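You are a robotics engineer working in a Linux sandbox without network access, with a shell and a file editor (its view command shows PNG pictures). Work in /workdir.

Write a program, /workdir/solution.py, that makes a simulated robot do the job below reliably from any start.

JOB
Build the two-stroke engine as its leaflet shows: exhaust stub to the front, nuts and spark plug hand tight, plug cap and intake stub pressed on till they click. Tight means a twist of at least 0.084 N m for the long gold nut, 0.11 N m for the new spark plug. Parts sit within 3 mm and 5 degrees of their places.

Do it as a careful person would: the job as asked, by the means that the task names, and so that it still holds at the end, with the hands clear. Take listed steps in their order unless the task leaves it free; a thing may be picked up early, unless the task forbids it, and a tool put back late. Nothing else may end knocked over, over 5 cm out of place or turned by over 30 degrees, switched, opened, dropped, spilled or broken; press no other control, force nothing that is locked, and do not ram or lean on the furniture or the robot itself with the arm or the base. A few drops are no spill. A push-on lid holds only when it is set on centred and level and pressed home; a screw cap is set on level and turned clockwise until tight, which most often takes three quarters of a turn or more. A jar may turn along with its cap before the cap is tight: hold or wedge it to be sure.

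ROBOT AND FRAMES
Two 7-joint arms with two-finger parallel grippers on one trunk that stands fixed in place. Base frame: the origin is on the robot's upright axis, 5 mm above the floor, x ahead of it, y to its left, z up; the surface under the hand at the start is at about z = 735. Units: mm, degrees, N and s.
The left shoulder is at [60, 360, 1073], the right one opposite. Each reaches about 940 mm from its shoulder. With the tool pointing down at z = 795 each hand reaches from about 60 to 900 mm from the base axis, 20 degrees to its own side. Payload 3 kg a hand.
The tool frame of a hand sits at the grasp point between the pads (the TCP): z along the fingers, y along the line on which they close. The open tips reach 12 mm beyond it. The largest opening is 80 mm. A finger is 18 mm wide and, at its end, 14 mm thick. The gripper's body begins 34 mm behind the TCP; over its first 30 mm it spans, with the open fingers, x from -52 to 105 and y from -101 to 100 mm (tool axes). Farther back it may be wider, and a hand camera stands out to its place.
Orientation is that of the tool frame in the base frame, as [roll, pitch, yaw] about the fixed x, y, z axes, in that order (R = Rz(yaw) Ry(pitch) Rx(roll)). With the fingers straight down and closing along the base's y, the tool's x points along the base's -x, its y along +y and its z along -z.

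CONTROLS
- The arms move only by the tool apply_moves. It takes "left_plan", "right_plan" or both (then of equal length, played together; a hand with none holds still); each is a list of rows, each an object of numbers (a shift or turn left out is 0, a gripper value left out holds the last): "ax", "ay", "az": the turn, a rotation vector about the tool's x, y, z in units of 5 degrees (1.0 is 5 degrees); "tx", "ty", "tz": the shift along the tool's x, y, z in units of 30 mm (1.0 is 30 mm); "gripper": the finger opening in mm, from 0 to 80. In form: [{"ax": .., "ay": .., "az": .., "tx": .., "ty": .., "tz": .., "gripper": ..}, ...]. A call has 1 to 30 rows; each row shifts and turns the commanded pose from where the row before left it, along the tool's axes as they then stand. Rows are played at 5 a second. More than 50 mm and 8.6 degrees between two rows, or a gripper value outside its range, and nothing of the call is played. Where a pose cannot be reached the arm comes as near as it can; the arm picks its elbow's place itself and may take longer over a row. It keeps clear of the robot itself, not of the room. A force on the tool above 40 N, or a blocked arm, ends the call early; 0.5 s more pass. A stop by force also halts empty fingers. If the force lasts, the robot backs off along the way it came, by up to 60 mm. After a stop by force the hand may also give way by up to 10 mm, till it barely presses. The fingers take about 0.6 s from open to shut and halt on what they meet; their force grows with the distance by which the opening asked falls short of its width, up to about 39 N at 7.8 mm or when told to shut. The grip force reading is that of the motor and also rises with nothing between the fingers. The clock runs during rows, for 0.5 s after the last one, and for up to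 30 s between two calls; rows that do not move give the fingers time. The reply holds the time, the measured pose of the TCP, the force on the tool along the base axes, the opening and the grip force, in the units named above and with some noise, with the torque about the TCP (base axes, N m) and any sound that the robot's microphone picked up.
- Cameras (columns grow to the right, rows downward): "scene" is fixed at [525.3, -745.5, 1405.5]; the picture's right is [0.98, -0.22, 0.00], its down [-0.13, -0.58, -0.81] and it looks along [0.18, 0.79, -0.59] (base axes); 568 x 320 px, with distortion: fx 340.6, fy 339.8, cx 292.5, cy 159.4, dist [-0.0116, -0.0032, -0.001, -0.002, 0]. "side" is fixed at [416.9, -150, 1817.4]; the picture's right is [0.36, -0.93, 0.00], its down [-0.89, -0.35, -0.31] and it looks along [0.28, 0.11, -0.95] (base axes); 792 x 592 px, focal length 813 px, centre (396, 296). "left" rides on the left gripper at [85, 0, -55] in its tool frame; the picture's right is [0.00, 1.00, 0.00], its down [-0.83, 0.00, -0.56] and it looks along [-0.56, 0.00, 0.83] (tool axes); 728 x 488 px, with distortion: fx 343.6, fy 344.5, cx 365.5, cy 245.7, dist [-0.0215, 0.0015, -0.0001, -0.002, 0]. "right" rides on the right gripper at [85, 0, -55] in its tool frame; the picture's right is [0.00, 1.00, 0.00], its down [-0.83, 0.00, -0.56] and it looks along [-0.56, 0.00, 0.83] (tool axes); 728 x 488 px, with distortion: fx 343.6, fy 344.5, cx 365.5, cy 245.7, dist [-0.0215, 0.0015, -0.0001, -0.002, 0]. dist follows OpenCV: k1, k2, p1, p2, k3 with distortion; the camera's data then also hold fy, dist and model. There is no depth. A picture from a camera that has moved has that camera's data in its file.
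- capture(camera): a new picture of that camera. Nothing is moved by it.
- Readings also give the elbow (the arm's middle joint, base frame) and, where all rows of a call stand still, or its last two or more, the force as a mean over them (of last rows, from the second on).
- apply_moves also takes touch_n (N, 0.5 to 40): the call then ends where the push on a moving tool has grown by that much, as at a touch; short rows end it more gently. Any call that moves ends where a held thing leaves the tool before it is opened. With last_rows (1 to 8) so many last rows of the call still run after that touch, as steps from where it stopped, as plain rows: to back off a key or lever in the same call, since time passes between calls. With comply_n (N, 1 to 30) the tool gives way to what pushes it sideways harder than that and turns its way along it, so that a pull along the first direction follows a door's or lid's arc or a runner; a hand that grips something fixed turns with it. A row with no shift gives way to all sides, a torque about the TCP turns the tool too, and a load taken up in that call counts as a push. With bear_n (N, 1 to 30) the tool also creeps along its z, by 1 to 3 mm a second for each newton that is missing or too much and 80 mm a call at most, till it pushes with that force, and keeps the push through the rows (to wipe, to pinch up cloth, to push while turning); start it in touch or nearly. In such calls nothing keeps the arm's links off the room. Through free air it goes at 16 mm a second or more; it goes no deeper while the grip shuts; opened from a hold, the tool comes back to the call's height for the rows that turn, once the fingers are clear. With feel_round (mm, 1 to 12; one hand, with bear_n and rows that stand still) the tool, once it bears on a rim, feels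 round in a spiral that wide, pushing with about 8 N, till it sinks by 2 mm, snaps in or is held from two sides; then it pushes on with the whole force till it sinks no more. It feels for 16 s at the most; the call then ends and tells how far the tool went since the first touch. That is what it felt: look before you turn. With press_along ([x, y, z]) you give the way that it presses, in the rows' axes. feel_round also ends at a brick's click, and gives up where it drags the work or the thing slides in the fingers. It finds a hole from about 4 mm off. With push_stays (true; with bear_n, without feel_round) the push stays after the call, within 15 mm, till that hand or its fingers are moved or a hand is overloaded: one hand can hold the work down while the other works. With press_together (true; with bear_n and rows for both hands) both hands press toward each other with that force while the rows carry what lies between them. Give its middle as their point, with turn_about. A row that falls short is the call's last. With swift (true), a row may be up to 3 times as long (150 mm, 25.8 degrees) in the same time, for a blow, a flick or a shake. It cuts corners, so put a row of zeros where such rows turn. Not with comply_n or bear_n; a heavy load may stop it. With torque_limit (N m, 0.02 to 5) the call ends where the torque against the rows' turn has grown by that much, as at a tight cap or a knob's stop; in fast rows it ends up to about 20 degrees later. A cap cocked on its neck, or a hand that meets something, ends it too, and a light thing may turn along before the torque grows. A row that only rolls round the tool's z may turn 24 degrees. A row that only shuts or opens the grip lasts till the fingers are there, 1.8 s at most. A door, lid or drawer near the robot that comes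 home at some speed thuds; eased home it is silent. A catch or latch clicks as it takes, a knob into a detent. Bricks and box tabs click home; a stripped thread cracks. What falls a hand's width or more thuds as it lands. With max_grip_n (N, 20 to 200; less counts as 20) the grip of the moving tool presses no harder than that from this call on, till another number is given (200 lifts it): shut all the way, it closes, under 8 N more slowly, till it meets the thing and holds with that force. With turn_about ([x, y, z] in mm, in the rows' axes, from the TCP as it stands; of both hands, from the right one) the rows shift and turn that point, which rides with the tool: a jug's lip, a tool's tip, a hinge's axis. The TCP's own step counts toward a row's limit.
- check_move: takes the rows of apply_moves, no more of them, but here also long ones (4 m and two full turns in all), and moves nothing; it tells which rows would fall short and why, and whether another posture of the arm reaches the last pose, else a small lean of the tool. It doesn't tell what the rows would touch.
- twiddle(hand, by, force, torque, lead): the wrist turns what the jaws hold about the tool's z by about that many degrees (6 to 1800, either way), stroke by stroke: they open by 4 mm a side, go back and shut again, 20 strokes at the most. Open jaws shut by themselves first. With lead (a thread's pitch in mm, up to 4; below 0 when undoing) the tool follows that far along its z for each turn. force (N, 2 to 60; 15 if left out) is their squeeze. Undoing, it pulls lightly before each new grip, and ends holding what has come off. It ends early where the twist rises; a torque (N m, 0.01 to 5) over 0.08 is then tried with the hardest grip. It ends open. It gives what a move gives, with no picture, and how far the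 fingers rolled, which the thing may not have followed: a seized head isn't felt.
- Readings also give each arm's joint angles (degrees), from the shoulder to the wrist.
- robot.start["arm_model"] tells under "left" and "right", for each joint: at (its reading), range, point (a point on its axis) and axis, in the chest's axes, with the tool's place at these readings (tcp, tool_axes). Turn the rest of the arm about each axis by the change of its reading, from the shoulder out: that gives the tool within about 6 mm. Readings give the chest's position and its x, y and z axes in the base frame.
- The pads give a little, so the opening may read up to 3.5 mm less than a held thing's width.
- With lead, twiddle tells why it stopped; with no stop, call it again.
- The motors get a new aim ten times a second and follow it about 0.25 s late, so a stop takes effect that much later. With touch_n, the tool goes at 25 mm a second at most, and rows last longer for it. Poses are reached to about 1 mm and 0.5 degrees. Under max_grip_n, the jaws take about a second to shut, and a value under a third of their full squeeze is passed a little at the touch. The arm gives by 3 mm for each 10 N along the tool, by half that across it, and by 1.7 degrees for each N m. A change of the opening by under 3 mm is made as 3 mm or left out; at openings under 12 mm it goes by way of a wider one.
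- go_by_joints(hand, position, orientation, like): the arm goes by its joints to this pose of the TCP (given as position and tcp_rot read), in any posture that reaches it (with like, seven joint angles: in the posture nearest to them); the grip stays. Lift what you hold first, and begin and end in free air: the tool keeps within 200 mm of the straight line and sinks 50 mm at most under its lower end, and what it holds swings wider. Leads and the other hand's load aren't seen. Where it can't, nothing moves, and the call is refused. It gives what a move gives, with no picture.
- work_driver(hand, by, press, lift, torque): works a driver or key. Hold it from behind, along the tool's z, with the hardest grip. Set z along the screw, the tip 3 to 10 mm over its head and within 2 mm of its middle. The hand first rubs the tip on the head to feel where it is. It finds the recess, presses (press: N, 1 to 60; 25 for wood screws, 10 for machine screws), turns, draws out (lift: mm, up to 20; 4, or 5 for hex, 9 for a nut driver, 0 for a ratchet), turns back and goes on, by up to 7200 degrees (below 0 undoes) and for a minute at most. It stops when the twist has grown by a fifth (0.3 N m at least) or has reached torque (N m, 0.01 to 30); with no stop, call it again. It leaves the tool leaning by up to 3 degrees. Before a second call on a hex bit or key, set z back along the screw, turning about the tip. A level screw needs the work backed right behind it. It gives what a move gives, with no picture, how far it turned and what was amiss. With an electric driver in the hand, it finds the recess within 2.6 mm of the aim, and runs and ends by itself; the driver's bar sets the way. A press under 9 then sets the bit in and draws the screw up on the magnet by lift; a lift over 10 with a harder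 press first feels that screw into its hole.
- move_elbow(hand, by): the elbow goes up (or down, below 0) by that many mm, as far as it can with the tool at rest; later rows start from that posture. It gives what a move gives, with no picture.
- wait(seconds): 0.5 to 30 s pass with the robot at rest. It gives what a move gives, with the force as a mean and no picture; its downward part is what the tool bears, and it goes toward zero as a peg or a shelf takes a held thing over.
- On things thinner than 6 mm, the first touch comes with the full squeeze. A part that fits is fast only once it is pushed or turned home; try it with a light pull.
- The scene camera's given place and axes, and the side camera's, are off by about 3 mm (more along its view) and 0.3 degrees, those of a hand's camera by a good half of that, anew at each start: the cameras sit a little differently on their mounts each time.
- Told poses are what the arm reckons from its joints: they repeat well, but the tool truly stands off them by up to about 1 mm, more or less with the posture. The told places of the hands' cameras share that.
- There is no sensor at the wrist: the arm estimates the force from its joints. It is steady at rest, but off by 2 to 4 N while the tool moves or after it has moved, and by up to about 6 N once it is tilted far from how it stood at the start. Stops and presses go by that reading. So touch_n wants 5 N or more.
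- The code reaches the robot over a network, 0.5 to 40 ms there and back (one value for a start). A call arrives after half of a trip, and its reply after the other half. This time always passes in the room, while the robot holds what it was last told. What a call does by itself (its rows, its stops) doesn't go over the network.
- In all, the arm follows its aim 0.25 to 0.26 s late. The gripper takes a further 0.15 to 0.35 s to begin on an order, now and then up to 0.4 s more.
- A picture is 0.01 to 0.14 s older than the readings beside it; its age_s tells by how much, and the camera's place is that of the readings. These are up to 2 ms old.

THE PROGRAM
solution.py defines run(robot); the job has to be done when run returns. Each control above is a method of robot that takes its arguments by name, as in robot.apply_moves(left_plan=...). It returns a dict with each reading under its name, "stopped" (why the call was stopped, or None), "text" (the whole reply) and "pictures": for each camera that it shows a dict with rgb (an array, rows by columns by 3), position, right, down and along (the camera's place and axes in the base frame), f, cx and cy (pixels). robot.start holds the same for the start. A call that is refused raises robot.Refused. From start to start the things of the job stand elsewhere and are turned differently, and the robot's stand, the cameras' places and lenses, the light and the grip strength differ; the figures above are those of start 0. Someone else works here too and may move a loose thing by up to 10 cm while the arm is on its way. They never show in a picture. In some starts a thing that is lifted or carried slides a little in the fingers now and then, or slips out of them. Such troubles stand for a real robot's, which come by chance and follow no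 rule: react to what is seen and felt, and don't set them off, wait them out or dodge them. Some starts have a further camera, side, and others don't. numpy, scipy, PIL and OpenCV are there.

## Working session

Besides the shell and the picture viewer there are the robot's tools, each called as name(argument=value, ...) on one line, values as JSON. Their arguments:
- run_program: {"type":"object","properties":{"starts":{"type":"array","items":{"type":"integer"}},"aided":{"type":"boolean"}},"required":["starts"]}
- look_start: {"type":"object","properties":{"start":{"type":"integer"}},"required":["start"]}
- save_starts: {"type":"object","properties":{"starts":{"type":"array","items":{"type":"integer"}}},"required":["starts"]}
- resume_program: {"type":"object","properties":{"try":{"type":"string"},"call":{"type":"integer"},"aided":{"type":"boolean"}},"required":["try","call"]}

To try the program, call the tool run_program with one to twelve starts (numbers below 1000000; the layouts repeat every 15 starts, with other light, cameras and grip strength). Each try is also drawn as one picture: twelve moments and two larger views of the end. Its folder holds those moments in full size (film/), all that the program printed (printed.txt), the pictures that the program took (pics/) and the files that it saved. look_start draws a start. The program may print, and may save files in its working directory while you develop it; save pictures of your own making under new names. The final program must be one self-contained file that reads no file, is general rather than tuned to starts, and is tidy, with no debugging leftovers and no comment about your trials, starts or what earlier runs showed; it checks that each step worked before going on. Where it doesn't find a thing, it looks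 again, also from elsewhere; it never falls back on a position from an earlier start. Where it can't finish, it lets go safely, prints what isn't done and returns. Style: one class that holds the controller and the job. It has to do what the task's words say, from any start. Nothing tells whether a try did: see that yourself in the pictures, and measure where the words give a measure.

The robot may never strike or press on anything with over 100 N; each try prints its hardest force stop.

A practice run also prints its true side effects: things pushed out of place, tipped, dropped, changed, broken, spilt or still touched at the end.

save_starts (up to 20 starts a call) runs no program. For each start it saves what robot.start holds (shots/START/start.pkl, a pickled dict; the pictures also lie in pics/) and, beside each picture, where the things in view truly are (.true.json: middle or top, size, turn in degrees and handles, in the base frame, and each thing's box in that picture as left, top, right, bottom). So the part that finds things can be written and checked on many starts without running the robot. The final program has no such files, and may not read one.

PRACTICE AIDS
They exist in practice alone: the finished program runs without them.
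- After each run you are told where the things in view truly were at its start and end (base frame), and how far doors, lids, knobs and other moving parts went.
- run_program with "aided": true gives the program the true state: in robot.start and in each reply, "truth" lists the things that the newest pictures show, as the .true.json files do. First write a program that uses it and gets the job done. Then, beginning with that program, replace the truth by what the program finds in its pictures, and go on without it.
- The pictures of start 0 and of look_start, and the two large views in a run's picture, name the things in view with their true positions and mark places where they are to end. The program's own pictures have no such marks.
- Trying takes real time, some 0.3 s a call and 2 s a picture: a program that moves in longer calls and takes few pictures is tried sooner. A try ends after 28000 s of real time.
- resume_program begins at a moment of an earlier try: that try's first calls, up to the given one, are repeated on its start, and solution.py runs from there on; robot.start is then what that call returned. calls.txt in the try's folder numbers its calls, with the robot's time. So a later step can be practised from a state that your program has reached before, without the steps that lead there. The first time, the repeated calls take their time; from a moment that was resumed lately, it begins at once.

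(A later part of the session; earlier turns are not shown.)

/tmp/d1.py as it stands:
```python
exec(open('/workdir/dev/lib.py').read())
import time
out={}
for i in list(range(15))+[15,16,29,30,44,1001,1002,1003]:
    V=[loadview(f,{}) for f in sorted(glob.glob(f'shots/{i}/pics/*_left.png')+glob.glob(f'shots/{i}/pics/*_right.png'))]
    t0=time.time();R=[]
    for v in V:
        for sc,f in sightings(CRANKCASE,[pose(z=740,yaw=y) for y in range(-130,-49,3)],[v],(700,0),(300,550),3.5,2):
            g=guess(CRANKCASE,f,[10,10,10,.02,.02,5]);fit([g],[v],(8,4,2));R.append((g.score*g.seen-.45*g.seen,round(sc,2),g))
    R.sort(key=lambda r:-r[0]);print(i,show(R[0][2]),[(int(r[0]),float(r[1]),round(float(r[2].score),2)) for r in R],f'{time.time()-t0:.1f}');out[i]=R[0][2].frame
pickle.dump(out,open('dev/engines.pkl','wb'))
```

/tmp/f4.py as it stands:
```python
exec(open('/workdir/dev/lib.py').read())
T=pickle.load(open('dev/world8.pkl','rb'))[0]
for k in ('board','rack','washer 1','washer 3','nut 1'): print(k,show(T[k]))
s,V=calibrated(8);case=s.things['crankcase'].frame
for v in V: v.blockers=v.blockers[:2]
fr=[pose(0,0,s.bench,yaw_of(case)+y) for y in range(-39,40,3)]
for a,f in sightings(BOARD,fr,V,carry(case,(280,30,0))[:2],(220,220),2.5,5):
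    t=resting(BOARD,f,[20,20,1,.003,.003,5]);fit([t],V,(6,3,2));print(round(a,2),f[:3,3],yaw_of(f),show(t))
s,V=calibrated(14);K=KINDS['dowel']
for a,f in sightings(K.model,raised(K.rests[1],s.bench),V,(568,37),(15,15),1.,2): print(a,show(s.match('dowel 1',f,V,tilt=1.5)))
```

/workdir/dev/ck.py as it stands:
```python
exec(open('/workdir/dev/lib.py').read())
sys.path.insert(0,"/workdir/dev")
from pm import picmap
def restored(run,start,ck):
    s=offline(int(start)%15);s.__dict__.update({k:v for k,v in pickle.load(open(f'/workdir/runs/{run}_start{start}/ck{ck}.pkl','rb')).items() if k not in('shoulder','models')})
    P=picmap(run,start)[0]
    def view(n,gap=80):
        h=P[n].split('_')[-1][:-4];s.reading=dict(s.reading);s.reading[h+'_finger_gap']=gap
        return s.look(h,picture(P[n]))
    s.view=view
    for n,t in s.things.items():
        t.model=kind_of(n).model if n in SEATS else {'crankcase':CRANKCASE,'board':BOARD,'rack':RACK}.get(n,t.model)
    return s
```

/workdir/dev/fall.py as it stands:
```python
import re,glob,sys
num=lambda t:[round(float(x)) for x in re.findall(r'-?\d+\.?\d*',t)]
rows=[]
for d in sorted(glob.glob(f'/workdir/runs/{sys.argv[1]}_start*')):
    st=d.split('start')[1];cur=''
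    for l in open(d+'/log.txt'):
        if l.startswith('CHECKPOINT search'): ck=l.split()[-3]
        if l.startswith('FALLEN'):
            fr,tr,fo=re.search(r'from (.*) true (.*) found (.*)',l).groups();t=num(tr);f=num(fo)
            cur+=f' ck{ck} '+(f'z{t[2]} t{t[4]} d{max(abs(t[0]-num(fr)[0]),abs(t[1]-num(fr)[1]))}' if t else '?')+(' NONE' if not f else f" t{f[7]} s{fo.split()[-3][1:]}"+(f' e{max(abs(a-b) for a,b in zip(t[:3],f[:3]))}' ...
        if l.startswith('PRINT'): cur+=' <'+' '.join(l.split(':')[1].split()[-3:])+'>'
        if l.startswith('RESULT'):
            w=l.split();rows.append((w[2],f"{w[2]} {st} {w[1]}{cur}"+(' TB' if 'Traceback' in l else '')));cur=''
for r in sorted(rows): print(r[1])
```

```bash
cd /workdir && cat src/70_handle* src/80_job*; cat dev/j1.py dev/opt.py
```

```text
    # ---- taking and setting down

    def lose(self, name, place, reason):
        self.things.pop(name, None)
        self.missing[name], self.held = place, None
        raise Setback(reason)

    def drift(self, name, view):
        """The small move from where a fixed thing is known to be to where it is by a hand's picture."""
        known = self.things[name]
        seen = guess(known.model, known.frame, [1, 1, 0.5, 0.005, 0.005, 0.3], known.names)
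        fit([seen], [view], (4, 2))
        return seen.frame @ inverse(known.frame)

    def follow(self, name, views, reaches):
        """Refit a resting part to close views. It counts as missing if the last view should show it but does not."""
        known = self.things[name]
        if name in self.fitted:
            return self.drift("crankcase", views[-1]) @ known.frame
        slack = 0.7, ASLANT if known.slack[3] == ASLANT else LEVEL
        last = self.match(name, known.frame, views[-1:], reaches, *slack)
        if last.seen > len(known.model.points) / 4:
            if last.score < PRESENT and oddness_in(views[-1:], name)(carry(last.frame, last.model.skin)).mean() < 0.3:
                self.lose(name, known.frame[:3, 3], "it was no longer at its place")
            self.register(name, self.match(name, known.frame, views, reaches, *slack))
        return self.things[name].frame

    def approach(self, name, way):
        """Bring the open fingers round a part, watching it on the way down. Gives the last picture."""
        hand, views, target, opening = way.hand, [], way.like @ way.tool, way.grip.opening
        self.things[name].frame = way.like
        self.make_way_for(hand)
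        height = max(70, self.lift_needed(self.terrain(), hand, target, [opening], ROOMY, way.swivel) + 8)
        if not self.travel(hand, raised(target, height), gap=opening, descent=height, swivel=way.swivel):
            raise Setback("the hand was stopped on its way")
        terrain = self.terrain(but=name)
        for height, reaches in ((height, (10, 6, 3, 2)), (25, (10, 6, 3, 2)), (2 * way.low, (4, 2)))[not way.cramped:]:
            views.append(self.look(hand))
            target = self.follow(name, views, reaches) @ way.tool
            if self.lift_needed(terrain, hand, target, [opening - 2], (0, -2, 0), way.swivel) > 3:
                raise Setback("it was not quite where it had been seen")
            target = raised(target, height)
            self.settle(hand, target, speed=25 if easy(way) else 8, touch_n=7)
            if norm(self.tool(hand)[:3, 3] - target[:3, 3]) > 3:
                self.shunned.append(way.like @ way.tool)
                raise Setback("the hand could not get at it")
        if way.low and not self.move(hand, raised(self.aim[hand], -4), speed=5, touch_n=5):
            self.move(hand, raised(self.aim[hand], 0.3), rest=1)
        views.append(self.look(hand))
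        self.follow(name, views, (4, 2))
        return views[-1]

    def take(self, name, way):
        """Close the fingers on a part, note how it lies between them, and lift it."""
        hand, grip, part = way.hand, way.grip, kind_of(name)
        view = self.approach(name, way)
        thing = self.things[name]
        if part.face:
            self.colours[name] = colour_of(view, thing.frame, part.face, name)
        self.set_gap(hand, 0, max_grip_n=part.squeeze)
        if not grip.width - 4 < self.gap(hand) < grip.width + 3:
            self.shunned.append(view.tool)
            self.set_gap(hand, min(80, max(grip.opening, self.gap(hand) + 4)))
            self.lose(name, thing.frame[:3, 3], "the fingers did not close on it")
        off = inverse(view.tool @ PAD_SPOT) @ thing.frame @ grip.taking @ PAD_SPOT
        frame = PAD_SPOT @ twist(off[:3, 3] * [1, 0, 1], rotvec(off) * [0, 1, 0]) @ inverse(grip.frame @ PAD_SPOT)
        self.register(name, guess(part.model, frame, np.ones(6), held=True, axes=inverse(frame) @ plumb_in(view.tool)))
        self.hand, self.held, self.width = hand, name, grip.width
        self.rise(32, speed=50)
        self.check_hold()

    def rise(self, least, speed=80):
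        """Lift the working hand straight up, out of all tight places."""
        aim, gap = self.aim[self.hand], self.gap(self.hand)
        lift = self.lift_needed(self.terrain(), self.hand, aim, [gap], ROOMY) + 10
        self.move(self.hand, raised(aim, max(lift, least)), speed=speed, rest=1)

    def load(self):
        """The held part, if it is still held."""
        if self.gap(self.hand) < 0.6 * self.width:
            self.lose(self.held, self.tool(self.hand)[:3, 3], "it slipped out of the fingers")
        return self.things[self.held]

    def check_hold(self):
        """See whether the held part has sunk or swung between the pads. Gives the picture."""
        known, view, part = self.load(), self.look(self.hand), kind_of(self.held)
        now, before = plumb_in(view.tool), known.frame @ known.axes
        gasket = part.grips is GASKET_GRIPS     # the closing pads may tip it or turn it

        def trial(plumb, sink, swing, roll, spin, slack):
            frame = plumb @ twist((0, 0, sink), (roll, swing, 0)) @ inverse(plumb) @ known.frame @ pose(yaw=spin)
            thing = guess(known.model, frame, slack, known.names, held=True, axes=inverse(frame) @ plumb)
            fit([thing], [view], (10, 6, 3, 2) if gasket else (5, 3, 2))
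            change = inverse(plumb) @ thing.frame @ inverse(known.frame @ pose(yaw=spin)) @ plumb
            thing.merit = (thing.score * thing.seen / (thing.seen + 10)
                           - (rotvec(change)[1] / 60) ** 2 - (change[0, 3] / slack[0] / 16) ** 2)
            return thing

        best = firm = trial(now, 0, 0, 0, 0, [0.02, 1, 0.02, 0.05, 0.05, 0.2])
        if firm.merit < 0.7:
            shares = np.linspace(0, 1, 1 + round(angle_between(now[:3, 2], before[:3, 2]) / 25))
            starts = product([between(now, before, share) for share in shares], range(-8 if gasket else -2, 11, 2),
                             range(-10, 11, 5), (0, -7, 7) if gasket else (0,), (0, 20, 40) if part.lead else (0,))
            slack = [0.5 if gasket else 0.1, 0.5, 1, 0.5, 2, 1]
            best = max((trial(*start, slack) for start in starts), key=lambda thing: thing.merit)
        self.register(self.held, best if best.merit > firm.merit + 0.12 else firm)
        return view

    def centre(self, frame):
        """Bring the held part to a frame in small steps, till it is well centred."""
        target = frame @ inverse(self.load().frame)
        self.settle(self.hand, raised(target, 2), speed=40)
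        for attempt in range(7):
            miss = target[:3, 3] - self.tool(self.hand)[:3, 3]
            if attempt and norm(miss[:2]) < 0.3 + 0.05 * attempt:
                break
            self.move(self.hand, shifted(self.aim[self.hand], miss * [0.7, 0.7, 1]), speed=15)

    def line_up(self, goal):
        """Hold the part just over its goal, going by pictures that show both. Gives the chosen setting, or None."""
        for _ in range(4):
            held = self.load()
            setting = self.best_setting(self.terrain(), self.hand, goal, inverse(held.frame), self.width)
            if not np.isfinite(setting.cost):
                break
            arrived = self.travel(self.hand, raised(setting.frame, goal.depth + 16) @ inverse(held.frame), load=held,
                                  descent=goal.depth + 16 - setting.drop)
            view = self.check_hold()
            if not arrived or norm(rotvec(inverse(held.frame) @ self.load().frame)) > 3:
                continue
            if goal.base:
                setting.frame = self.drift(goal.base, view) @ setting.frame
            for _ in range(3):
                before = carry(self.load().frame, held.model.skin)
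                self.centre(raised(setting.frame, goal.depth + 4))
                self.check_hold()
                if norm(carry(self.load().frame, held.model.skin) - before, axis=1).max() < 0.8:
                    break
            return setting
        return None

    def height_over(self, frame):
        return (self.tool(self.hand) @ self.load().frame)[2, 3] - frame[2, 3]

    def bear(self, force, *targets, **options):
        """Push straight down with a force, while the tool goes through the targets."""
        down = -self.tool(self.hand)[2, :3]
        self.move(self.hand, *targets, rest=5, bear_n=force, press_along=down.tolist(), **options)

    def lower(self, frame, heights, enough):
        """Lower the held part by stages, feeling for the way in where it catches. Tells whether it got low enough."""
        for speed, height in zip((10, 20), heights):
            while (start := self.height_over(frame)) > height + 1:
                if self.move(self.hand, raised(self.aim[self.hand], height - start), speed=speed, touch_n=6):
                    break
                if (caught := self.height_over(frame)) > enough:
                    self.bear(9, feel_round=3)
                if self.height_over(frame) > caught - 1.5:
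                    return self.height_over(frame) < enough
        return self.height_over(frame) < enough

    def press_home(self):
        """Push the held part on. Tells whether it clicked."""
        self.sounds = set()
        self.bear(30)
        if not self.sounds & CLICKS:
            self.move(self.hand, raised(self.aim[self.hand], -35), speed=12)
        return bool(self.sounds & CLICKS)

    def put(self, goal):
        """Set the held part down at a goal and leave it. Tells whether that worked; if not, it is still held."""
        part = kind_of(self.held)
        enough = max(2.0, min(goal.depth - 2.2, goal.drop + 6 if part.slides_down else 6))
        for _ in range(3):
            if not (setting := self.line_up(goal)):
                break
            last = setting.drop if part.slides_down and setting.drop > 2 else -3.0
            if self.lower(setting.frame, (max(goal.depth - 7, last), last), max(enough, last + 1.5)):
                if not (goal.base and part.pressed) or self.press_home():
                    self.leave(setting.frame)
                    return True
            self.aim[self.hand] = self.tool(self.hand)
            self.rise(goal.depth + 16 - self.height_over(setting.frame), speed=40)
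            self.check_hold()
        return False

    def leave(self, frame):
        """Let go of the held part, which is to come to rest at a frame, and rise from it."""
        self.set_gap(self.hand, self.width + 8)
        self.register(self.held, guess(kind_of(self.held).model, frame, np.ones(6)))
        self.held = None
        self.rise(35)

    def set_aside(self):
        """Put the held part down on a free spot, however it is held."""
        held, tool = self.load(), self.tool(self.hand)
        spot = self.free_spots(self.held, np.eye(4)).frames[0][:3, 3]
        skin = carry(tool @ held.frame, held.model.skin)
        self.travel(self.hand, shifted(tool, spot - (*skin.mean(0)[:2], skin[:, 2].min() - 40)), load=held)
        self.move(self.hand, raised(self.aim[self.hand], -60), speed=20, touch_n=6)
        self.leave(self.tool(self.hand) @ held.frame)

    # ---- the job

    def on_guide(self, name, views):
        """The best fit of a part on its seat, with its height over that seat."""
        part, goal = kind_of(name), self.seat_of(name)
        spin = 0.01 if part.period == ROUND else 10 if part.lead else 1
        fits = [guess(part.model, raised(frame, height), [0.5, 0.5, 3, 1, 1, spin], (name,))
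                for frame in goal.frames[:4 if part.lead else 1]
                for height in np.arange(-part.thread, np.clip(part.drop, 2.5, 9), 2.0)]
        for thing in fits:
            fit([thing], views, (4, 3, 2))
        best = max(fits, key=lambda thing: thing.score)
        best.height = best.frame[2, 3] - goal.frames[0][2, 3]
        return best

    def ring_shows(self, name, view):
        """Whether a gasket or washer shows on its studs: by its hue, and on the head by being darker than that."""
        part, seat, brightest = kind_of(name), self.seat_of(name).frames[0], np.inf
        if "head" in self.fitted:
            brightest = colour_of(view, raised(self.things["head"].frame, 23.7), 10.5, name).mean() - 0.3
        colours = [colour_of(view, raised(seat, height), part.face, name) for height in range(0, part.drop // 2, 8)]
        return any(np.ptp(colour - self.colours[name]) < 0.35 and colour.mean() < brightest for colour in colours)

    def confirm(self, name):
        """Make sure by pictures that a part is on its seat. Gives its height over the seat."""
        part, seat = kind_of(name), self.seat_of(name).frames[0]
        for least in (FOUND, PRESENT):
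            views = ([self.look(self.hand)] if least == FOUND
                     else self.look_at(carry(seat, part.model.middle), 170, 2, but=name))
            if not part.face and (thing := self.on_guide(name, views)).score > least and thing.seen > 24:
                height = thing.height if part.lead or thing.height > 2.5 else 0.0
                thing.frame = pose(*thing.frame[:2, 3], seat[2, 3] + height, yaw_of(thing.frame))
                self.register(name, thing)
                return thing.height
            if part.face and any(self.ring_shows(name, view) for view in views):
                self.register(name, guess(part.model, seat, np.ones(6)))
                return 0.0
        return self.lose(name, seat[:3, 3], "it is not on its seat")

    def bring(self, name, seat=None):
        """Carry a part to its seat, or else to a better place on the bench. Tells whether it is on the seat."""
        way = self.next_way(name, seat, self.terrain(but=name))
        for other in self.in_the_way(name) if seat and not easy(way) else ():
            if not easy(way):
                self.persist(self.fetch, other, tries=3)
                way = self.next_way(name, seat, self.terrain(but=name))
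        if not way:
            raise Setback("no hand can get at it")
        self.take(name, way)
        for goal in ([seat] + self.way_stations(name))[way.detour:]:
            if self.put(goal):
                return goal is seat
        self.set_aside()
        self.lose(name, self.tool(self.hand)[:3, 3], "it had to be put aside")

    def place(self, name):
        """Get a part onto its seat."""
        part, seat = kind_of(name), self.seat_of(name)
        if name in self.missing:
            fell_at = self.missing[name]
            if not part.pressed and fell_at is not None and norm((fell_at - seat.frames[0][:3, 3])[:2]) < 45:
                with suppress(Setback):
                    if self.confirm(name) < 2.5 or part.slides_down:
                        return
        if name in self.missing:
            self.search(name)
        if not any(self.bring(name, seat) for _ in range(5)):
            raise Setback("it could not be brought to its seat")
        if self.confirm(name) > 2.5 and not (part.slides_down or part.pressed):
            raise Setback("it does not sit right")

    def work_in(self, name):
        """Take a dowel that has slid down its stud, and work it to the bottom of its hole."""
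        seat = self.things[name].frame = self.seat_of(name).frames[0]
        way = self.plan(name, seat) or min(self.cramped_ways(name, seat, self.terrain(name)), key=cost_of, default=None)
        if not way:
            return
        self.approach(name, way)
        self.hand = way.hand
        self.set_gap(way.hand, 0, max_grip_n=200)
        spiral = [carry(pose(yaw=45 * i), (1.6 * np.sin(i * np.pi / 24), 0, 0)) for i in range(25)]
        self.bear(12, *shifted(self.aim[way.hand], spiral))
        self.set_gap(way.hand, way.grip.opening)
        self.rise(35)

    def twiddle(self, name, by, torque):
        """Turn a nut or the plug by at most so many degrees. Tells whether it got as tight as the torque."""
        while by > 30:
            reply = self.call("twiddle", hand=self.hand, by=min(by, 1800), lead=kind_of(name).lead, torque=torque)
            self.aim[self.hand] = self.tool(self.hand)
            if "rose to the torque" in reply["text"]:
                return True
            rolled = re.search(r"fingers rolled: ([\d.]+)", reply["text"])
            by -= max(float(rolled[1]) if rolled else 0, 360)
        return False

    def screw_down(self, name):
        """Turn a nut or the plug that stands on its thread till it is tight."""
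        if name in self.missing:
            self.place(name)
        part, frame = kind_of(name), self.things[name].frame
        if not (way := self.plan(name, frame, grips=part.grips[:1])):
            raise Setback("no hand can turn it")
        self.hand = way.hand
        self.make_way_for(way.hand)
        self.travel(way.hand, raised(way.like @ way.tool, 30), gap=way.grip.opening)
        seen = self.on_guide(name, [self.look(way.hand)])
        self.settle(way.hand, shifted(way.like @ way.tool, (seen.frame - frame)[:3, 3]), touch_n=7)
        snug = self.twiddle(name, 360 * float(max(seen.height + part.thread, 0) + 3) / part.lead, SNUG)
        if snug:
            self.twiddle(name, 90, HAND_TIGHT)
        self.rise(35)
        if self.confirm(name) > 1.8 - part.thread or not snug:
            raise Setback("it is not tight")

    def clear_the_engine(self):
        """Fetch out the parts that would be out of reach once the engine stands taller."""
        tower = guess(TOWER, self.things["crankcase"].frame, np.ones(6))
        for name in list(SEATS)[list(SEATS).index("copper"):]:
            if name in self.things:
                if not self.plan(name, self.things[name].frame, terrain=self.terrain(name, [tower])):
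                    with suppress(Setback):
                        self.persist(self.fetch, name, tries=3)

    def fetch(self, name):
        if name in self.missing:
            self.search(name)
        self.bring(name)

    def persist(self, step, name, tries=7):
        """Try a step on a part till it works."""
        for tries_left in reversed(range(tries)):
            try:
                return step(name)
            except Setback as trouble:
                print(f"The {kind_of(name).label}: {trouble}.")
                if not tries_left:
                    raise

    def install(self, name):
        self.persist(self.place, name)
        if kind_of(name).lead:
            self.persist(self.screw_down, name, tries=4)
        self.fitted.append(name)
        if kind_of(name).model is DOWEL:
            with suppress(Setback):     # the barrel pushes in a dowel that the hands cannot
                self.persist(self.work_in, name, tries=3)

    def build(self):
        """Do the whole job, or as much of it as can be done, and end with the hands empty and clear."""
        troubles = Setback, self.robot.Refused
        self.read_start()
        try:
            self.survey()
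            self.clear_the_engine()
            for name in SEATS:
                self.install(name)
            print("The engine is built.")
        except troubles as trouble:
            print(f"Stopped: {trouble}. Not fitted: {', '.join(name for name in SEATS if name not in self.fitted)}.")
        with suppress(*troubles):
            if self.held:
                self.set_aside()
        for hand in HANDS:
            with suppress(*troubles):
                self.park(hand)


def run(robot):
    EngineBuilder(robot).build()

def wrapm(name, after):
    old = getattr(EngineBuilder, name)
    def new(s, *a, **k):
        t0 = time.process_time(); r = old(s, *a, **k); s.dt = time.process_time() - t0
        after(s, r, *a, **k); return r
    setattr(Dev, name, new)
def rel(s, f): return fs(inverse(s.things['crankcase'].frame) @ f)
def ttilt(f): return f'{np.degrees(np.arccos(min(1,-f[2,2]))):.0f}'
def real_wrist(s, w):
    return f"turn err {SIDE[w.hand] * (s.reading[w.hand + '_joint angles'][6] + 45) - s.posture(w.hand, s.tool(w.hand), w.swivel).turn:.1f}"
def dway(s, r, n):
    f = r.like @ r.tool; a = s.posture(r.hand, f, r.swivel)
    return f'{r.hand} c{r.cost:.0f} det{r.detour} tilt {ttilt(f)} grip {ttilt(r.grip.frame)} w{r.grip.width} yaw {yaw_of(f):.0f} turn {a.turn:.0f} span {a.span:.0f} open {r.grip.opening:.0f}' + f' CRAMPED swivel {r.swivel:.0f}' * bool(r.cramped)
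wrapm('next_way', lambda s, r, n, *a, **k: log('PLAN', n, r and dway(s, r, n), f'{s.dt:.0f}s'))
wrapm('approach', lambda s, r, n, w: log(' at', show(s.things[n]), real_wrist(s, w) if w.cost > 8 else ''))
wrapm('check_hold', lambda s, r: log(f' hold #{s.ncall}', fs(DOWN @ s.load().frame), f'{s.load().score:.2f}/{s.load().seen}', 'firm' if s.load().slack[0] < .05 else 'LOOSE', s.gap(s.hand)))
wrapm('line_up', lambda s, r, *a: log(' line_up', r and (rel(s, r.frame), f'drop {r.drop:.1f}')))
wrapm('lower', lambda s, r, f, hs, e: log(f' lower {r} {e:.1f}', fs(inverse(f) @ s.tool(s.hand) @ s.load().frame)))
wrapm('on_guide', lambda s, r, n, v, *a, **k: log(f' guide #{s.ncall} h {r.height:.1f}', rel(s, r.frame), f'{r.score:.2f}/{r.seen}'))
wrapm('ring_shows', lambda s, r, n, v: log(f' ring #{s.ncall}', r, colour_of(v, s.seat_of(n).frames[0], kind_of(n).face, n), s.colours[n], colour_of(v, raised(s.things['head'].frame, 23.7), 10.5, n) if 'head' in s.fitted else ''))
wrapm('work_in', lambda s, r, n: log(' worked', [(round(c[2] - s.bench - 7.5, 1), t) for c, _, t in s.tr('dowel')]))
wrapm('spot', lambda s, r, n, *a, **k: (not r or s.ncall > 60) and log(f' spot #{s.ncall}', n, r and show(s.things[n])))
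wrapm('survey', lambda s, r: s.save('survey'))
_print = print
def print(*a, **k):
    _print(*a, **k)
    if 'file' not in k: log('PRINT', *a)
def _install(s, n):
    s.save(n); log(time.ctime())
    return EngineBuilder.install(s, n)
Dev.install = _install
def _lose(s, n, *a):
    log(f' LOSE #{s.ncall}', n, a[0], s.tr(kind_of(n).label.split()[-1])); EngineBuilder.lose(s, n, *a)
Dev.lose = _lose
def _search(s, n):
    s.nsearch = getattr(s, 'nsearch', 0)
    if s.nsearch >= 2: raise RuntimeError('search failed twice')
    s.save('search')
    try: EngineBuilder.search(s, n)
    except Setback: s.nsearch += 1; raise
    finally: log(' TRUE', s.tr(kind_of(n).label.split()[-1]))
Dev.search = _search
def run(robot):
    s = Dev(robot)
    try:
        if RESUME:
            s.restore(RESUME)
            for n in list(SEATS)[len(s.fitted):UPTO]: s.install(n)
        else:
            s.read_start(); s.survey(); s.clear_the_engine()
            for n in ONLY or list(SEATS)[:UPTO]: s.install(n)
    except Exception as e: log(traceback.format_exc()); print('FAILED', repr(e))
    for h in HANDS: s.park(h)
    print('fitted', len(s.fitted))
RESUME=None;UPTO=None;ONLY=None
```

```bash
cd /workdir && cat src/55_survey*; cat dev/devmix.py
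```

```text
    def sight(self, hand, point, heading, pitch, distance):
        """The tool pose that has a point in the middle of the hand's picture."""
        camera = self.camera_in_tool[hand]
        return pose(*point, heading) @ DOWN @ twist(turn=(0, pitch, 0)) @ twist(-carry(camera, UP * distance))

    def look_from(self, hand, frame):
        frame = self.within_reach(hand, frame)
        lift = self.lift_needed(self.terrain(), hand, frame, [80], AMPLE) + 18
        self.make_way_for(hand)
        self.travel(hand, self.within_reach(hand, raised(frame, max(0.0, lift))), gap=80)
        return self.look(hand)

    def look_at(self, point, distance, count, but=None):
        """Pictures of a point from several sides, by the hand that gets them most easily."""
        terrain, choices = self.terrain(but), []
        for hand in HANDS:
            frames = np.array([self.sight(hand, point, heading, pitch, distance * farther) for farther in (1, 1.5)
                               for heading in range(0, 360, 20) for pitch in (20, 5, -10, -25)])
            frames = frames[np.isfinite(self.strain(hand, frames)) & (frames[:, 2, 3] > self.bench + 90)]
            rays = (frames @ self.camera_in_tool[hand])[:, :3, 3] - point
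            lines = point + np.linspace(0.12, 1, 60)[:, None, None] * rays
            cost = (self.strain(hand, frames) / 2 + 4 * norm(rays, axis=1) / distance - 4 * unit(rays)[:, 2]
                    + norm(frames[:, :3, 0] - self.tool(hand)[:3, 0], axis=1) / 2
                    + 6 * (height_at(terrain(NEAR), lines) > lines[..., 2]).any(0)
                    + np.clip(self.lift_needed(terrain, hand, frames, [80], AMPLE) + 18, 0, 60) / 6)
            total, chosen = norm(self.tool(hand)[:3, 3] - point) / 250, []
            for _ in range(count * (len(frames) > 0)):
                best = cost.argmin()
                total += cost[best]
                chosen.append(frames[best])
                cost = cost + 10 * np.maximum(0, 0.6 - norm(unit(rays) - unit(rays[best]), axis=1))
            choices += [(total, hand, chosen)] * bool(chosen)
        _, hand, chosen = min(choices, key=lambda choice: choice[0], default=(0, None, []))
        return [self.look_from(hand, frame) for frame in chosen]

    def tour(self, hand):
        """Pictures of one hand's half of the bench, and of the crankcase from several sides."""
        side, case = SIDE[hand], self.things["crankcase"].frame[:3, 3]
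        stops = [((-130, 300 * side - 60, 0), 0, 18, 340), ((-130, 60 * side - 60, 0), 20, 18, 340),
                 ((0, 0, 110), -10, -20, 250), ((0, 0, 110), 85, -15, 250),
                 ((130, 80 * side - 60, 0), 130, 34, 380), ((130, 330 * side - 60, 0), 140, 34, 340),
                 ((0, 300 * side - 60, 0), 80, 10, 320)]
        return [self.look_from(hand, self.sight(hand, case + offset, -side * heading, pitch, distance))
                for offset, heading, pitch, distance in stops]

    # ---- finding things

    def register(self, name, thing, views=()):
        thing.names, self.things[name] = (name,), thing
        self.missing.pop(name, None)
        for view in views:
            view.blockers = [entry for entry in view.blockers if entry[0] != name] + [(name, thing.model, thing.frame)]

    def find_crankcase(self, views):
        found, frames = [], [pose(0, 0, self.bench, yaw) for yaw in range(-135, -44, 3)]
        for view in views:
            for _, frame in sightings(CRANKCASE, frames, [view], (700, 0), (300, 550), 3.5, 3):
                found.append(guess(CRANKCASE, frame, [10, 10, 10, 0.003, 0.003, 5]))
                fit(found[-1:], [view], (8, 4, 2))
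        return max((case for case in found if case.score > 0.68 and case.seen > 200),
                   key=lambda case: (case.score - 0.45) * case.seen, default=None)

    def find_fixture(self, model, lean, views, place, reaches):
        """The best fit of a board or the like near a place in the crankcase's frame, turned much like it."""
        case = self.things["crankcase"].frame
        frames = [pose(0, 0, self.bench, yaw_of(case) + yaw) @ lean for yaw in range(-39, 40, 3)]
        found = [resting(model, frame, [20, 20, 1, 0.003, 0.003, 5])
                 for _, frame in sightings(model, frames, views, carry(case, place)[:2], (220, 220), 2.5, 5)]
        for thing in found:
            fit([thing], views, reaches)
        return max((thing for thing in found if thing.score > 0.5), key=lambda thing: thing.score, default=None)

    def match(self, name, frame, views, reaches=(5, 3, 2), sink=0.1, lean=LEVEL):
        """The named part, fitted to the views from a frame on, which may be off by about sink mm and lean degrees."""
        part = kind_of(name)
        spin = 0.01 if part.period == ROUND and abs(frame[2, 2]) > 0.999 else 4
        thing = resting(part.model, frame, [4, 4, sink, lean, lean, spin], (name,))
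        fit([thing], best_views(views, thing, 4), reaches)
        return thing

    def candidates(self, name, views, centre, half):
        """Fits of the named part: first where it would rest level on the bench or a known thing, then anyhow."""
        part, heights = kind_of(name), self.terrain()(0)
        tops = self.terrain(but="leaflet")(0)[::5, ::5]
        known_edges = KDTree(np.vstack([carry(thing.frame, thing.model.points) for thing in self.things.values()]))
        cell = float(np.clip(part.model.radius / 18, 1.0, 2.5))

        def plausible(frame):
            nearby = shifted(frame, [(x, y, 0) for x in (-2, 2) for y in (-2, 2)])
            on_known_edges = np.mean(known_edges.query(carry(frame, part.model.points))[0] < 3)
            return np.abs(depth_in(heights, nearby, part.model.skin)).min() < 1.5 and on_known_edges < 0.6

        for rests, level in product(part.rests[:1 if part.face else None], np.unique(tops)):
            places = 5 * np.argwhere(tops == level) + MAP_CORNER
            places = places[(np.abs(places - centre) <= half).all(1)]
            if len(places) < 30:
                continue
            low, high = places.min(0), places.max(0)
            seen = sightings(part.model, raised(rests, level), views, (low + high) / 2, (high - low) / 2, cell, 40)
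            for frame in [frame for score, frame in seen if score > 0.17 and plausible(frame)][:6]:
                thing = self.match(name, frame, views)
                if part.period >= 180 and thing.score > 0.45:
                    thing = max((self.match(name, thing.frame @ turn, views) for turn in turns(90)), key=merit_of)
                yield thing
        yield from self.odd_ones(name, views, centre, half, 6)

    def odd_ones(self, name, views, centre, half, count):
        """Fits of a part that may lie anyhow, at so many of the places where something unknown shows."""
        part, heights, oddness = kind_of(name), self.terrain(but=name)(0), oddness_in(views, name)
        model, chance = part.model, np.random.default_rng(0)
        points = chance.permutation(model.skin)[:150]
        grid = centre + np.dstack(np.mgrid[-half[0]:half[0]:2, -half[1]:half[1]:2])
        ground = cv2.GaussianBlur(oddness(np.dstack([grid, height_at(heights, grid) + 4])), (0, 0), model.radius / 4)
        peaks = (ground == cv2.dilate(ground, np.ones((9, 9)))) & (ground > 0.17)

        def tossed(frames, leans, scatter):
            steps = chance.normal(0, scatter, (len(frames), 6)) * np.r_[[model.radius / 4] * 3, 1, 1, 8]
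            steps[:, 3:5] *= 2 * leans[:, None]
            frames = shifted(frames @ twist(model.middle), steps[:, :3])
            frames[:, :3, :3] = Rotation.from_rotvec(steps[:, 3:], degrees=True).as_matrix() @ frames[:, :3, :3]
            frames = frames @ twist(-model.middle)
            frames = raised(frames, depth_in(heights, frames, points))
            return frames, oddness(placed(frames, points)).mean(1)

        def judged(frame, lean):
            thing = self.match(name, frame, views, (8, 4, 2), 0.1 + lean / 3, lean)
            thing.score += 0.4 * min(oddness(carry(thing.frame, points)).mean(), 0.6) - 0.16 - lean / 100
            return thing

        for place in grid[peaks][np.argsort(-ground[peaks])[:count]]:
            frames = np.vstack([chance.choice(rests, 4800 // len(part.rests)) for rests in part.rests])
            leans = chance.choice([LEVEL, ASLANT], len(frames))
            frames, rates = tossed(shifted(frames, (*place, 0) - placed(frames, [model.middle])[:, 0]), leans, 1)
            best = np.argsort(-rates)[:60]
            frames, rates, leans = frames[best], rates[best], leans[best]
            for scatter in np.geomspace(0.6, 0.15, 60):
                trials, rated = tossed(frames, leans, scatter)
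                frames[rated > rates], rates = trials[rated > rates], np.maximum(rated, rates)
            thing = max(map(judged, frames, leans), key=merit_of)
            spins = {60: (15, 30, 45), 180: (90,), 360: (90, 180, 270)}.get(part.period, ())
            yield max([thing] + [judged(thing.frame @ pose(yaw=spin), thing.slack[3]) for spin in spins], key=merit_of)

    def spot(self, name, candidates, views=(), sure=0.7):
        """Accept the first sure fit of a part, or else take a closer look at the best. Tells whether it is found."""
        doubtful = []
        for thing in candidates:
            if thing.score > sure and thing.seen > len(thing.model.points) and abs(thing.frame[2, 2]) > 0.9999:
                self.register(name, thing, views)
                return True
            doubtful += [thing] * int(thing.score > LIKELY)
        for thing in best_apart(doubtful, 4):
            middle = carry(thing.frame, thing.model.middle)
            closer = self.look_at(middle, 190, 2)
            thing = max([self.match(name, thing.frame, closer, (8, 4, 2), *thing.slack[2:4]),
                         *self.odd_ones(name, closer, middle[:2], [thing.model.radius + 10] * 2, 1)], key=merit_of)
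            if thing.score > FOUND:
                self.register(name, thing, views)
                return True
        return False

    def search(self, name):
        """Find a part that is not where it was: round that place first, then on the whole bench."""
        place, case = self.missing[name], self.things["crankcase"].frame[:2, 3]
        if place is not None:
            views = self.look_at(np.append(place[:2], self.bench), 330, 3)
            if self.spot(name, self.candidates(name, views, place[:2], (170, 170))):
                return
        views = self.tour("left") + self.tour("right")
        if not self.spot(name, self.candidates(name, views, case - (0, 50), (380, 560))):
            raise Setback("it could not be found")

    def survey(self):
        """Find the crankcase, true up the hand cameras on it, and find all the rest round it."""
        views = [self.look(hand, self.robot.start["pictures"][hand]) for hand in HANDS]
        case = self.find_crankcase(views)
        for hand, out in product(HANDS, (150, 400)):
            high = pose(480, out * SIDE[hand], self.bench + 390) @ DOWN
            case = case or self.find_crankcase([self.look_from(hand, high)])
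        if case is None:
            raise Setback("the crankcase could not be found")
        self.register("crankcase", case, views)
        self.bench = case.frame[2, 3]
        self.register("leaflet", guess(BEHIND_CRANKCASE, case.frame, np.ones(6)))
        views += self.tour("left") + self.tour("right")
        mounts = [self.mounts[hand] for hand in HANDS]
        fit([case], views, (12, 7, 4), mounts)
        self.bench = case.frame[2, 3]
        for view in views:
            view.blockers = view.blockers[:1] + [("crankcase", CRANKCASE, case.frame)]
        for name, (model, lean, place, reaches) in FIXTURES.items():
            if fixture := self.find_fixture(model, lean, views, place, reaches):
                self.register(name, fixture, views)
        fit([self.things[name] for name in ("crankcase", "board", "rack") if name in self.things],
            views, (3, 2, 2), mounts + [view.sway for view in views])
        self.bench = case.frame[2, 3]
        self.missing = dict.fromkeys(SEATS)
        for name, (holder, place) in HOLDERS.items():
            if holder in self.things:
                self.spot(name, [self.match(name, self.things[holder].frame @ pose(*place), views)], views, FOUND)
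        for name in sorted(self.missing, key=lambda name: -kind_of(name).model.radius):
            self.spot(name, self.candidates(name, views, case.frame[:2, 3] - (0, 50), (350, 520)), views)


import pickle, time, json, os, traceback
np.set_printoptions(precision=2, suppress=True, linewidth=200)
_LOG = open('log.txt', 'w', buffering=1)
def log(*a): print(*a, file=_LOG)
def fs(f): return f'{f[:3,3]} r{rotvec(f)}'
def show(t): return f'{t.frame[:3,3]} yaw {yaw_of(t.frame):.2f} tilt {tilt_of(t.frame):.2f} score {t.score:.2f} n {t.seen}'
class Dev(EngineBuilder):
    ncall = 0; truth = (); verbose = True
    def call(self, control, **a):
        r = super().call(control, **a); self.ncall += 1
        if r.get('truth'): self.truth = r['truth']
        if control == 'capture': self.pic = r['text'].strip(); return r
        h = a.get('hand') or ('left' if 'left_plan' in a else 'right')
        ex = [t[:330] for t in r['text'].split('\n') if not t.startswith(('left_', 'right_', 'clock', 'chest', 'right joints', 'left joints', 'stops so far', 'hardest press'))]
        opt = {k: v for k, v in a.items() if not k.endswith('_plan') and k not in ('hand', 'position', 'orientation', 'like')}
        if control == 'go_by_joints': log(f'  #{self.ncall} joints {h}', np.round(a['like']), np.round(np.array(r[h + '_joint angles']) - a['like']))
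        if ex or (self.verbose and opt and list(opt)!=['touch_n']):
            log(f'  #{self.ncall} {control} {h} {opt} p{r.get(h+"_position")} F{r.get(h+"_force")} gap {r.get(h+"_finger_gap")}/{r.get(h+"_finger_force")}', ' | '.join(ex).replace("the force on the tool changed by as much as was asked; the commanded pose now lies on the row's line, as far along as the tool got", 'TOUCH'))
        return r
    def tr(self, word):
        return [(t['centre'], t['yaw'], t['tilt']) for t in self.truth if word in t['name']]
    def save(self, tag):
        log(f'CHECKPOINT {tag} call {self.ncall} clock {self.reading["clock"]}')
        pickle.dump({k: v for k, v in self.__dict__.items() if k not in ('robot', 'reading')}, open(f'ck{self.ncall}.pkl', 'wb'))
    def restore(self, path):
        self.__dict__.update(pickle.load(open(path, 'rb')))
```

```bash
cd /workdir && export OMP_NUM_THREADS=1; cat dev/d1.py; cd dev; python3 fall.py 29 2>&1 | grep -iE "barrel|head|stub" | cut -c1-200; cat f4.py; cat ed.py
```

```text
def near_truth(s, n):
    word = {'green': 'green', 'copper': 'copper', 'head': 'finned head', 'plug': 'spark', 'cap': 'zzz', 'stub': 'zzz'}.get(n, kind_of(n).label.split()[-1])
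    known = [carry(t.frame, t.model.middle) for k, t in s.things.items() if k != n and k in SEATS] + s.gone
    return [t for t in s.tr(word) if min(norm(np.array(t[0]) - k) for k in known) > 8]
def local_search(s, n):
    place = s.missing[n]; s.save('search ' + n)
    views = s.look_at(np.append(place[:2], s.bench), 330, 3); T = near_truth(s, n)
    ok = s.spot(n, s.candidates(n, views, place[:2], (170, 170)))
    if not T: s.call('capture', camera='scene'); T = near_truth(s, n)
    mid = carry(s.things[n].frame, kind_of(n).model.middle) if ok else None
    log('FALLEN', n, 'from', place, 'true', T, 'found', mid, ok and show(s.things[n]))
    if T and (not ok or norm(mid - T[0][0]) > 6):
        s.look_at(np.array(T[0][0]), 190, 2); log(f'CLOSE #{s.ncall}'); s.things.pop(n, None); ok = False
        s.gone.append(np.array(T[0][0])); r = kind_of(n).model.radius
        s.things['junk ' + n] = guess(shape([prism(AXIS, float(r), -float(r), float(min(r, 20)))], 10), pose(*T[0][0]), np.ones(6))
    if not ok: raise RuntimeError('not found')
Dev.search = local_search
def run(robot):
    s = Dev(robot); s.gone = []; s.read_start(); s.survey()
    rng = np.random.default_rng(int(abs(robot.start['left_position'][0]) * 10) + SEED); t0 = time.time()
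    for n in ['plug', 'cap', 'stub', 'reed', 'dowel 1', 'nut 1', 'washer 1', rng.choice(['green', 'copper']), 'dowel 2', 'head']:
        n = str(n)
        if time.time() - t0 > 2400: break
        try:
            if n in s.missing: continue
            seat = Record(frames=s.things['crankcase'].frame @ pose(*SEATS[n], 100 if n in ('reed', 'stub') else 200) @ kind_of(n).seat_turns, depth=0, drop=8, base=None, least_drop=0)
            way = s.plan(n, s.things[n].frame, seat)
            if not way or way.cost > 14: continue
            s.take(n, way); held = s.load()
            st = s.best_setting(s.terrain(), s.hand, seat, inverse(held.frame), s.width)
            route = s.route(s.terrain(), s.hand, s.tool(s.hand), raised(st.frame, 16) @ inverse(held.frame), s.gap(s.hand), held)
            k = int(len(route) * rng.uniform(.3, .9)); s.move(s.hand, *route[:k + 1]); s.move(s.hand, *route[k:], gap=min(80, s.width + 5))
            log('DROP', n, rel(s, route[k])); s.move(s.hand, rest=5)
            with suppress(Setback): EngineBuilder.lose(s, n, route[min(k + 2, len(route) - 1)][:3, 3], '')
            s.persist(s.fetch, n, tries=3)
            for _ in range(2):
                if abs(s.things[n].frame[2, 2]) < .9 or (s.things[n].frame[2, 2] < 0 and not kind_of(n).two_ended): s.persist(s.fetch, n, tries=2)
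            s.look(s.hand); log('RESULT ok', n, show(s.things[n]), near_truth(s, n))
        except Exception as e:
            log('RESULT fail', n, repr(e) if isinstance(e, (Setback, RuntimeError)) else traceback.format_exc())
            with suppress(Exception):
                if s.held: s.set_aside()
    for h in HANDS: s.park(h)
def print(*a, **k):
    _print(*(() if k else ('PRINT',)), *a, file=_LOG)
SEED = 0
exec(open('/workdir/dev/f0.py').read())
from multiprocessing import Pool
def job(f):
    s=restored(f.run,f.st,f.ck);part=kind_of(f.name);s.things={k:t for k,t in s.things.items() if 'junk' not in k}
    fr=raised(f.frame,np.clip(depth_in(s.terrain()(0),f.frame,part.model.skin),-1,1));s.register(f.name,guess(part.model,fr,np.ones(6)));t0=time.time()
    w=s.next_way(f.name,None,s.terrain(but=f.name));mid=carry(inverse(s.things['crankcase'].frame)@f.frame,part.model.middle)
    return f'{f.id} {mid.round()} t{f.true[2]} '+(f'c{w.cost-7*w.detour:.0f} det{w.detour}'+' CR'*bool(w.cramped) if w else 'NONE'),bool(w and w.cost-7*w.detour<8 and w.detour==1)
F=[f for f in pickle.load(open('/tmp/falls.pkl','rb')) if f.frame is not None and re.search(sys.argv[1],f.id)]
with Pool(2) as p: R=p.map(job,F,1)
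print(len(R),sum(o for r,o in R))
for r,o in sorted(R):
    if not o: print(r)
def sub(f,a,b):
    f='/workdir/'+f;s=open(f).read(); assert a in s,(f,a); open(f,'w').write(s.replace(a,b,1))
def cut(f,a,b,new):
    f='/workdir/'+f;s=open(f).read(); i=s.index(a); j=s.index(b,i) if b else len(s); open(f,'w').write(s[:i]+new+s[j:])
```

```bash
cd /workdir && grep -h "RESULT" runs/029_start*/log.txt | awk '{print $2,$3,($2=="fail"?$4$5$6$7:"")}' | sed 's/[12]Setback/Setback/; s/[12]Runtime/Runtime/' | cut -c1-40 | sort | uniq -c; ls /tmp/falls.pkl; cat dev/f0.py
```

```text
      4 fail cap RuntimeError('notfound')
      1 fail cap Setback('nohandcanget
      4 fail copper RuntimeError('notfound')
      6 fail dowel RuntimeError('notfound')
      1 fail dowel Setback('itwasno
      2 fail dowel Setback('nohandcan
      1 fail dowel Setback('thehandcould
      5 fail green RuntimeError('notfound')
      1 fail green Setback('nohandcanget
      7 fail head RuntimeError('notfound')
      2 fail head Setback('thehandcouldnot
      6 fail nut RuntimeError('notfound')
      9 fail plug RuntimeError('notfound')
      2 fail reed RuntimeError('notfound')
      1 fail reed Setback('itslippedoutof
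      1 fail reed Setback('itwasnolonger
      1 fail reed Setback('nohandcanget
      4 fail washer RuntimeError('notfound')
      2 fail washer Setback('nohandcan
      1 fail washer Setback('thehandcould
      5 ok cap 
      6 ok dowel 
      4 ok nut 
      1 ok plug 
      4 ok reed 
      2 ok washer 
/tmp/falls.pkl
exec(open('/workdir/dev/ck.py').read())
def falls(*runs):
    F=[]
    for run in runs:
      for d in sorted(glob.glob(f'/workdir/runs/{run}_start*')):
        st=d.split('start')[1];P=sorted(picmap(run,st)[0])
        for l in open(d+'/log.txt'):
            if m:=re.match(r'CHECKPOINT search (.*) call (\d+)',l):
                ck=int(m[2]);f=Record(run=run,st=st,name=m[1],ck=ck,far=[c for c in P if c>ck][:3],close=[],true=None,id=f'{m[1].split()[0]} {run[1:]}:{st}:{ck}',found=None);F.append(f)
            if m:=re.match(r'FALLEN .* true (.*) found (\[.*?\]|None)',l):
                T=eval(m[1]);f.true=T[0] if T else None;f.found=None if m[2]=='None' else np.array(m[2][1:-1].split(),float)
            if m:=re.match(r'CLOSE #(\d+)',l): f.close=[c for c in P if f.far[-1]<c<=int(m[1])][-2:]
    return F
def around(v,p,r,size=150,text='',things=()):
    c=project(v,np.array(p,float));k=size/2/(r*v.focal[0]/carry(inverse(v.told),p)[2])
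    M=np.array([[-k,0,size/2+k*c[0]],[0,-k,size/2+k*c[1]]]);im=cv2.warpAffine(v.rgb[...,::-1].copy(),M,(size,size),flags=cv2.INTER_CUBIC);im=(255*(im/255.)**.75).astype(np.uint8)
    for t in things:
        if m:=find_edges(v,t,2):
            for q,o in zip(m.pixels,np.abs(edge_terms(m,.8)[0])<.8): cv2.circle(im,tuple(np.round((M@[*q,1])*8).astype(int)),5,(0,255,0) if o else (255,0,255),-1,cv2.LINE_AA,3)
    cv2.putText(im,text,(2,11),0,.38,(0,255,255),1);return im
```

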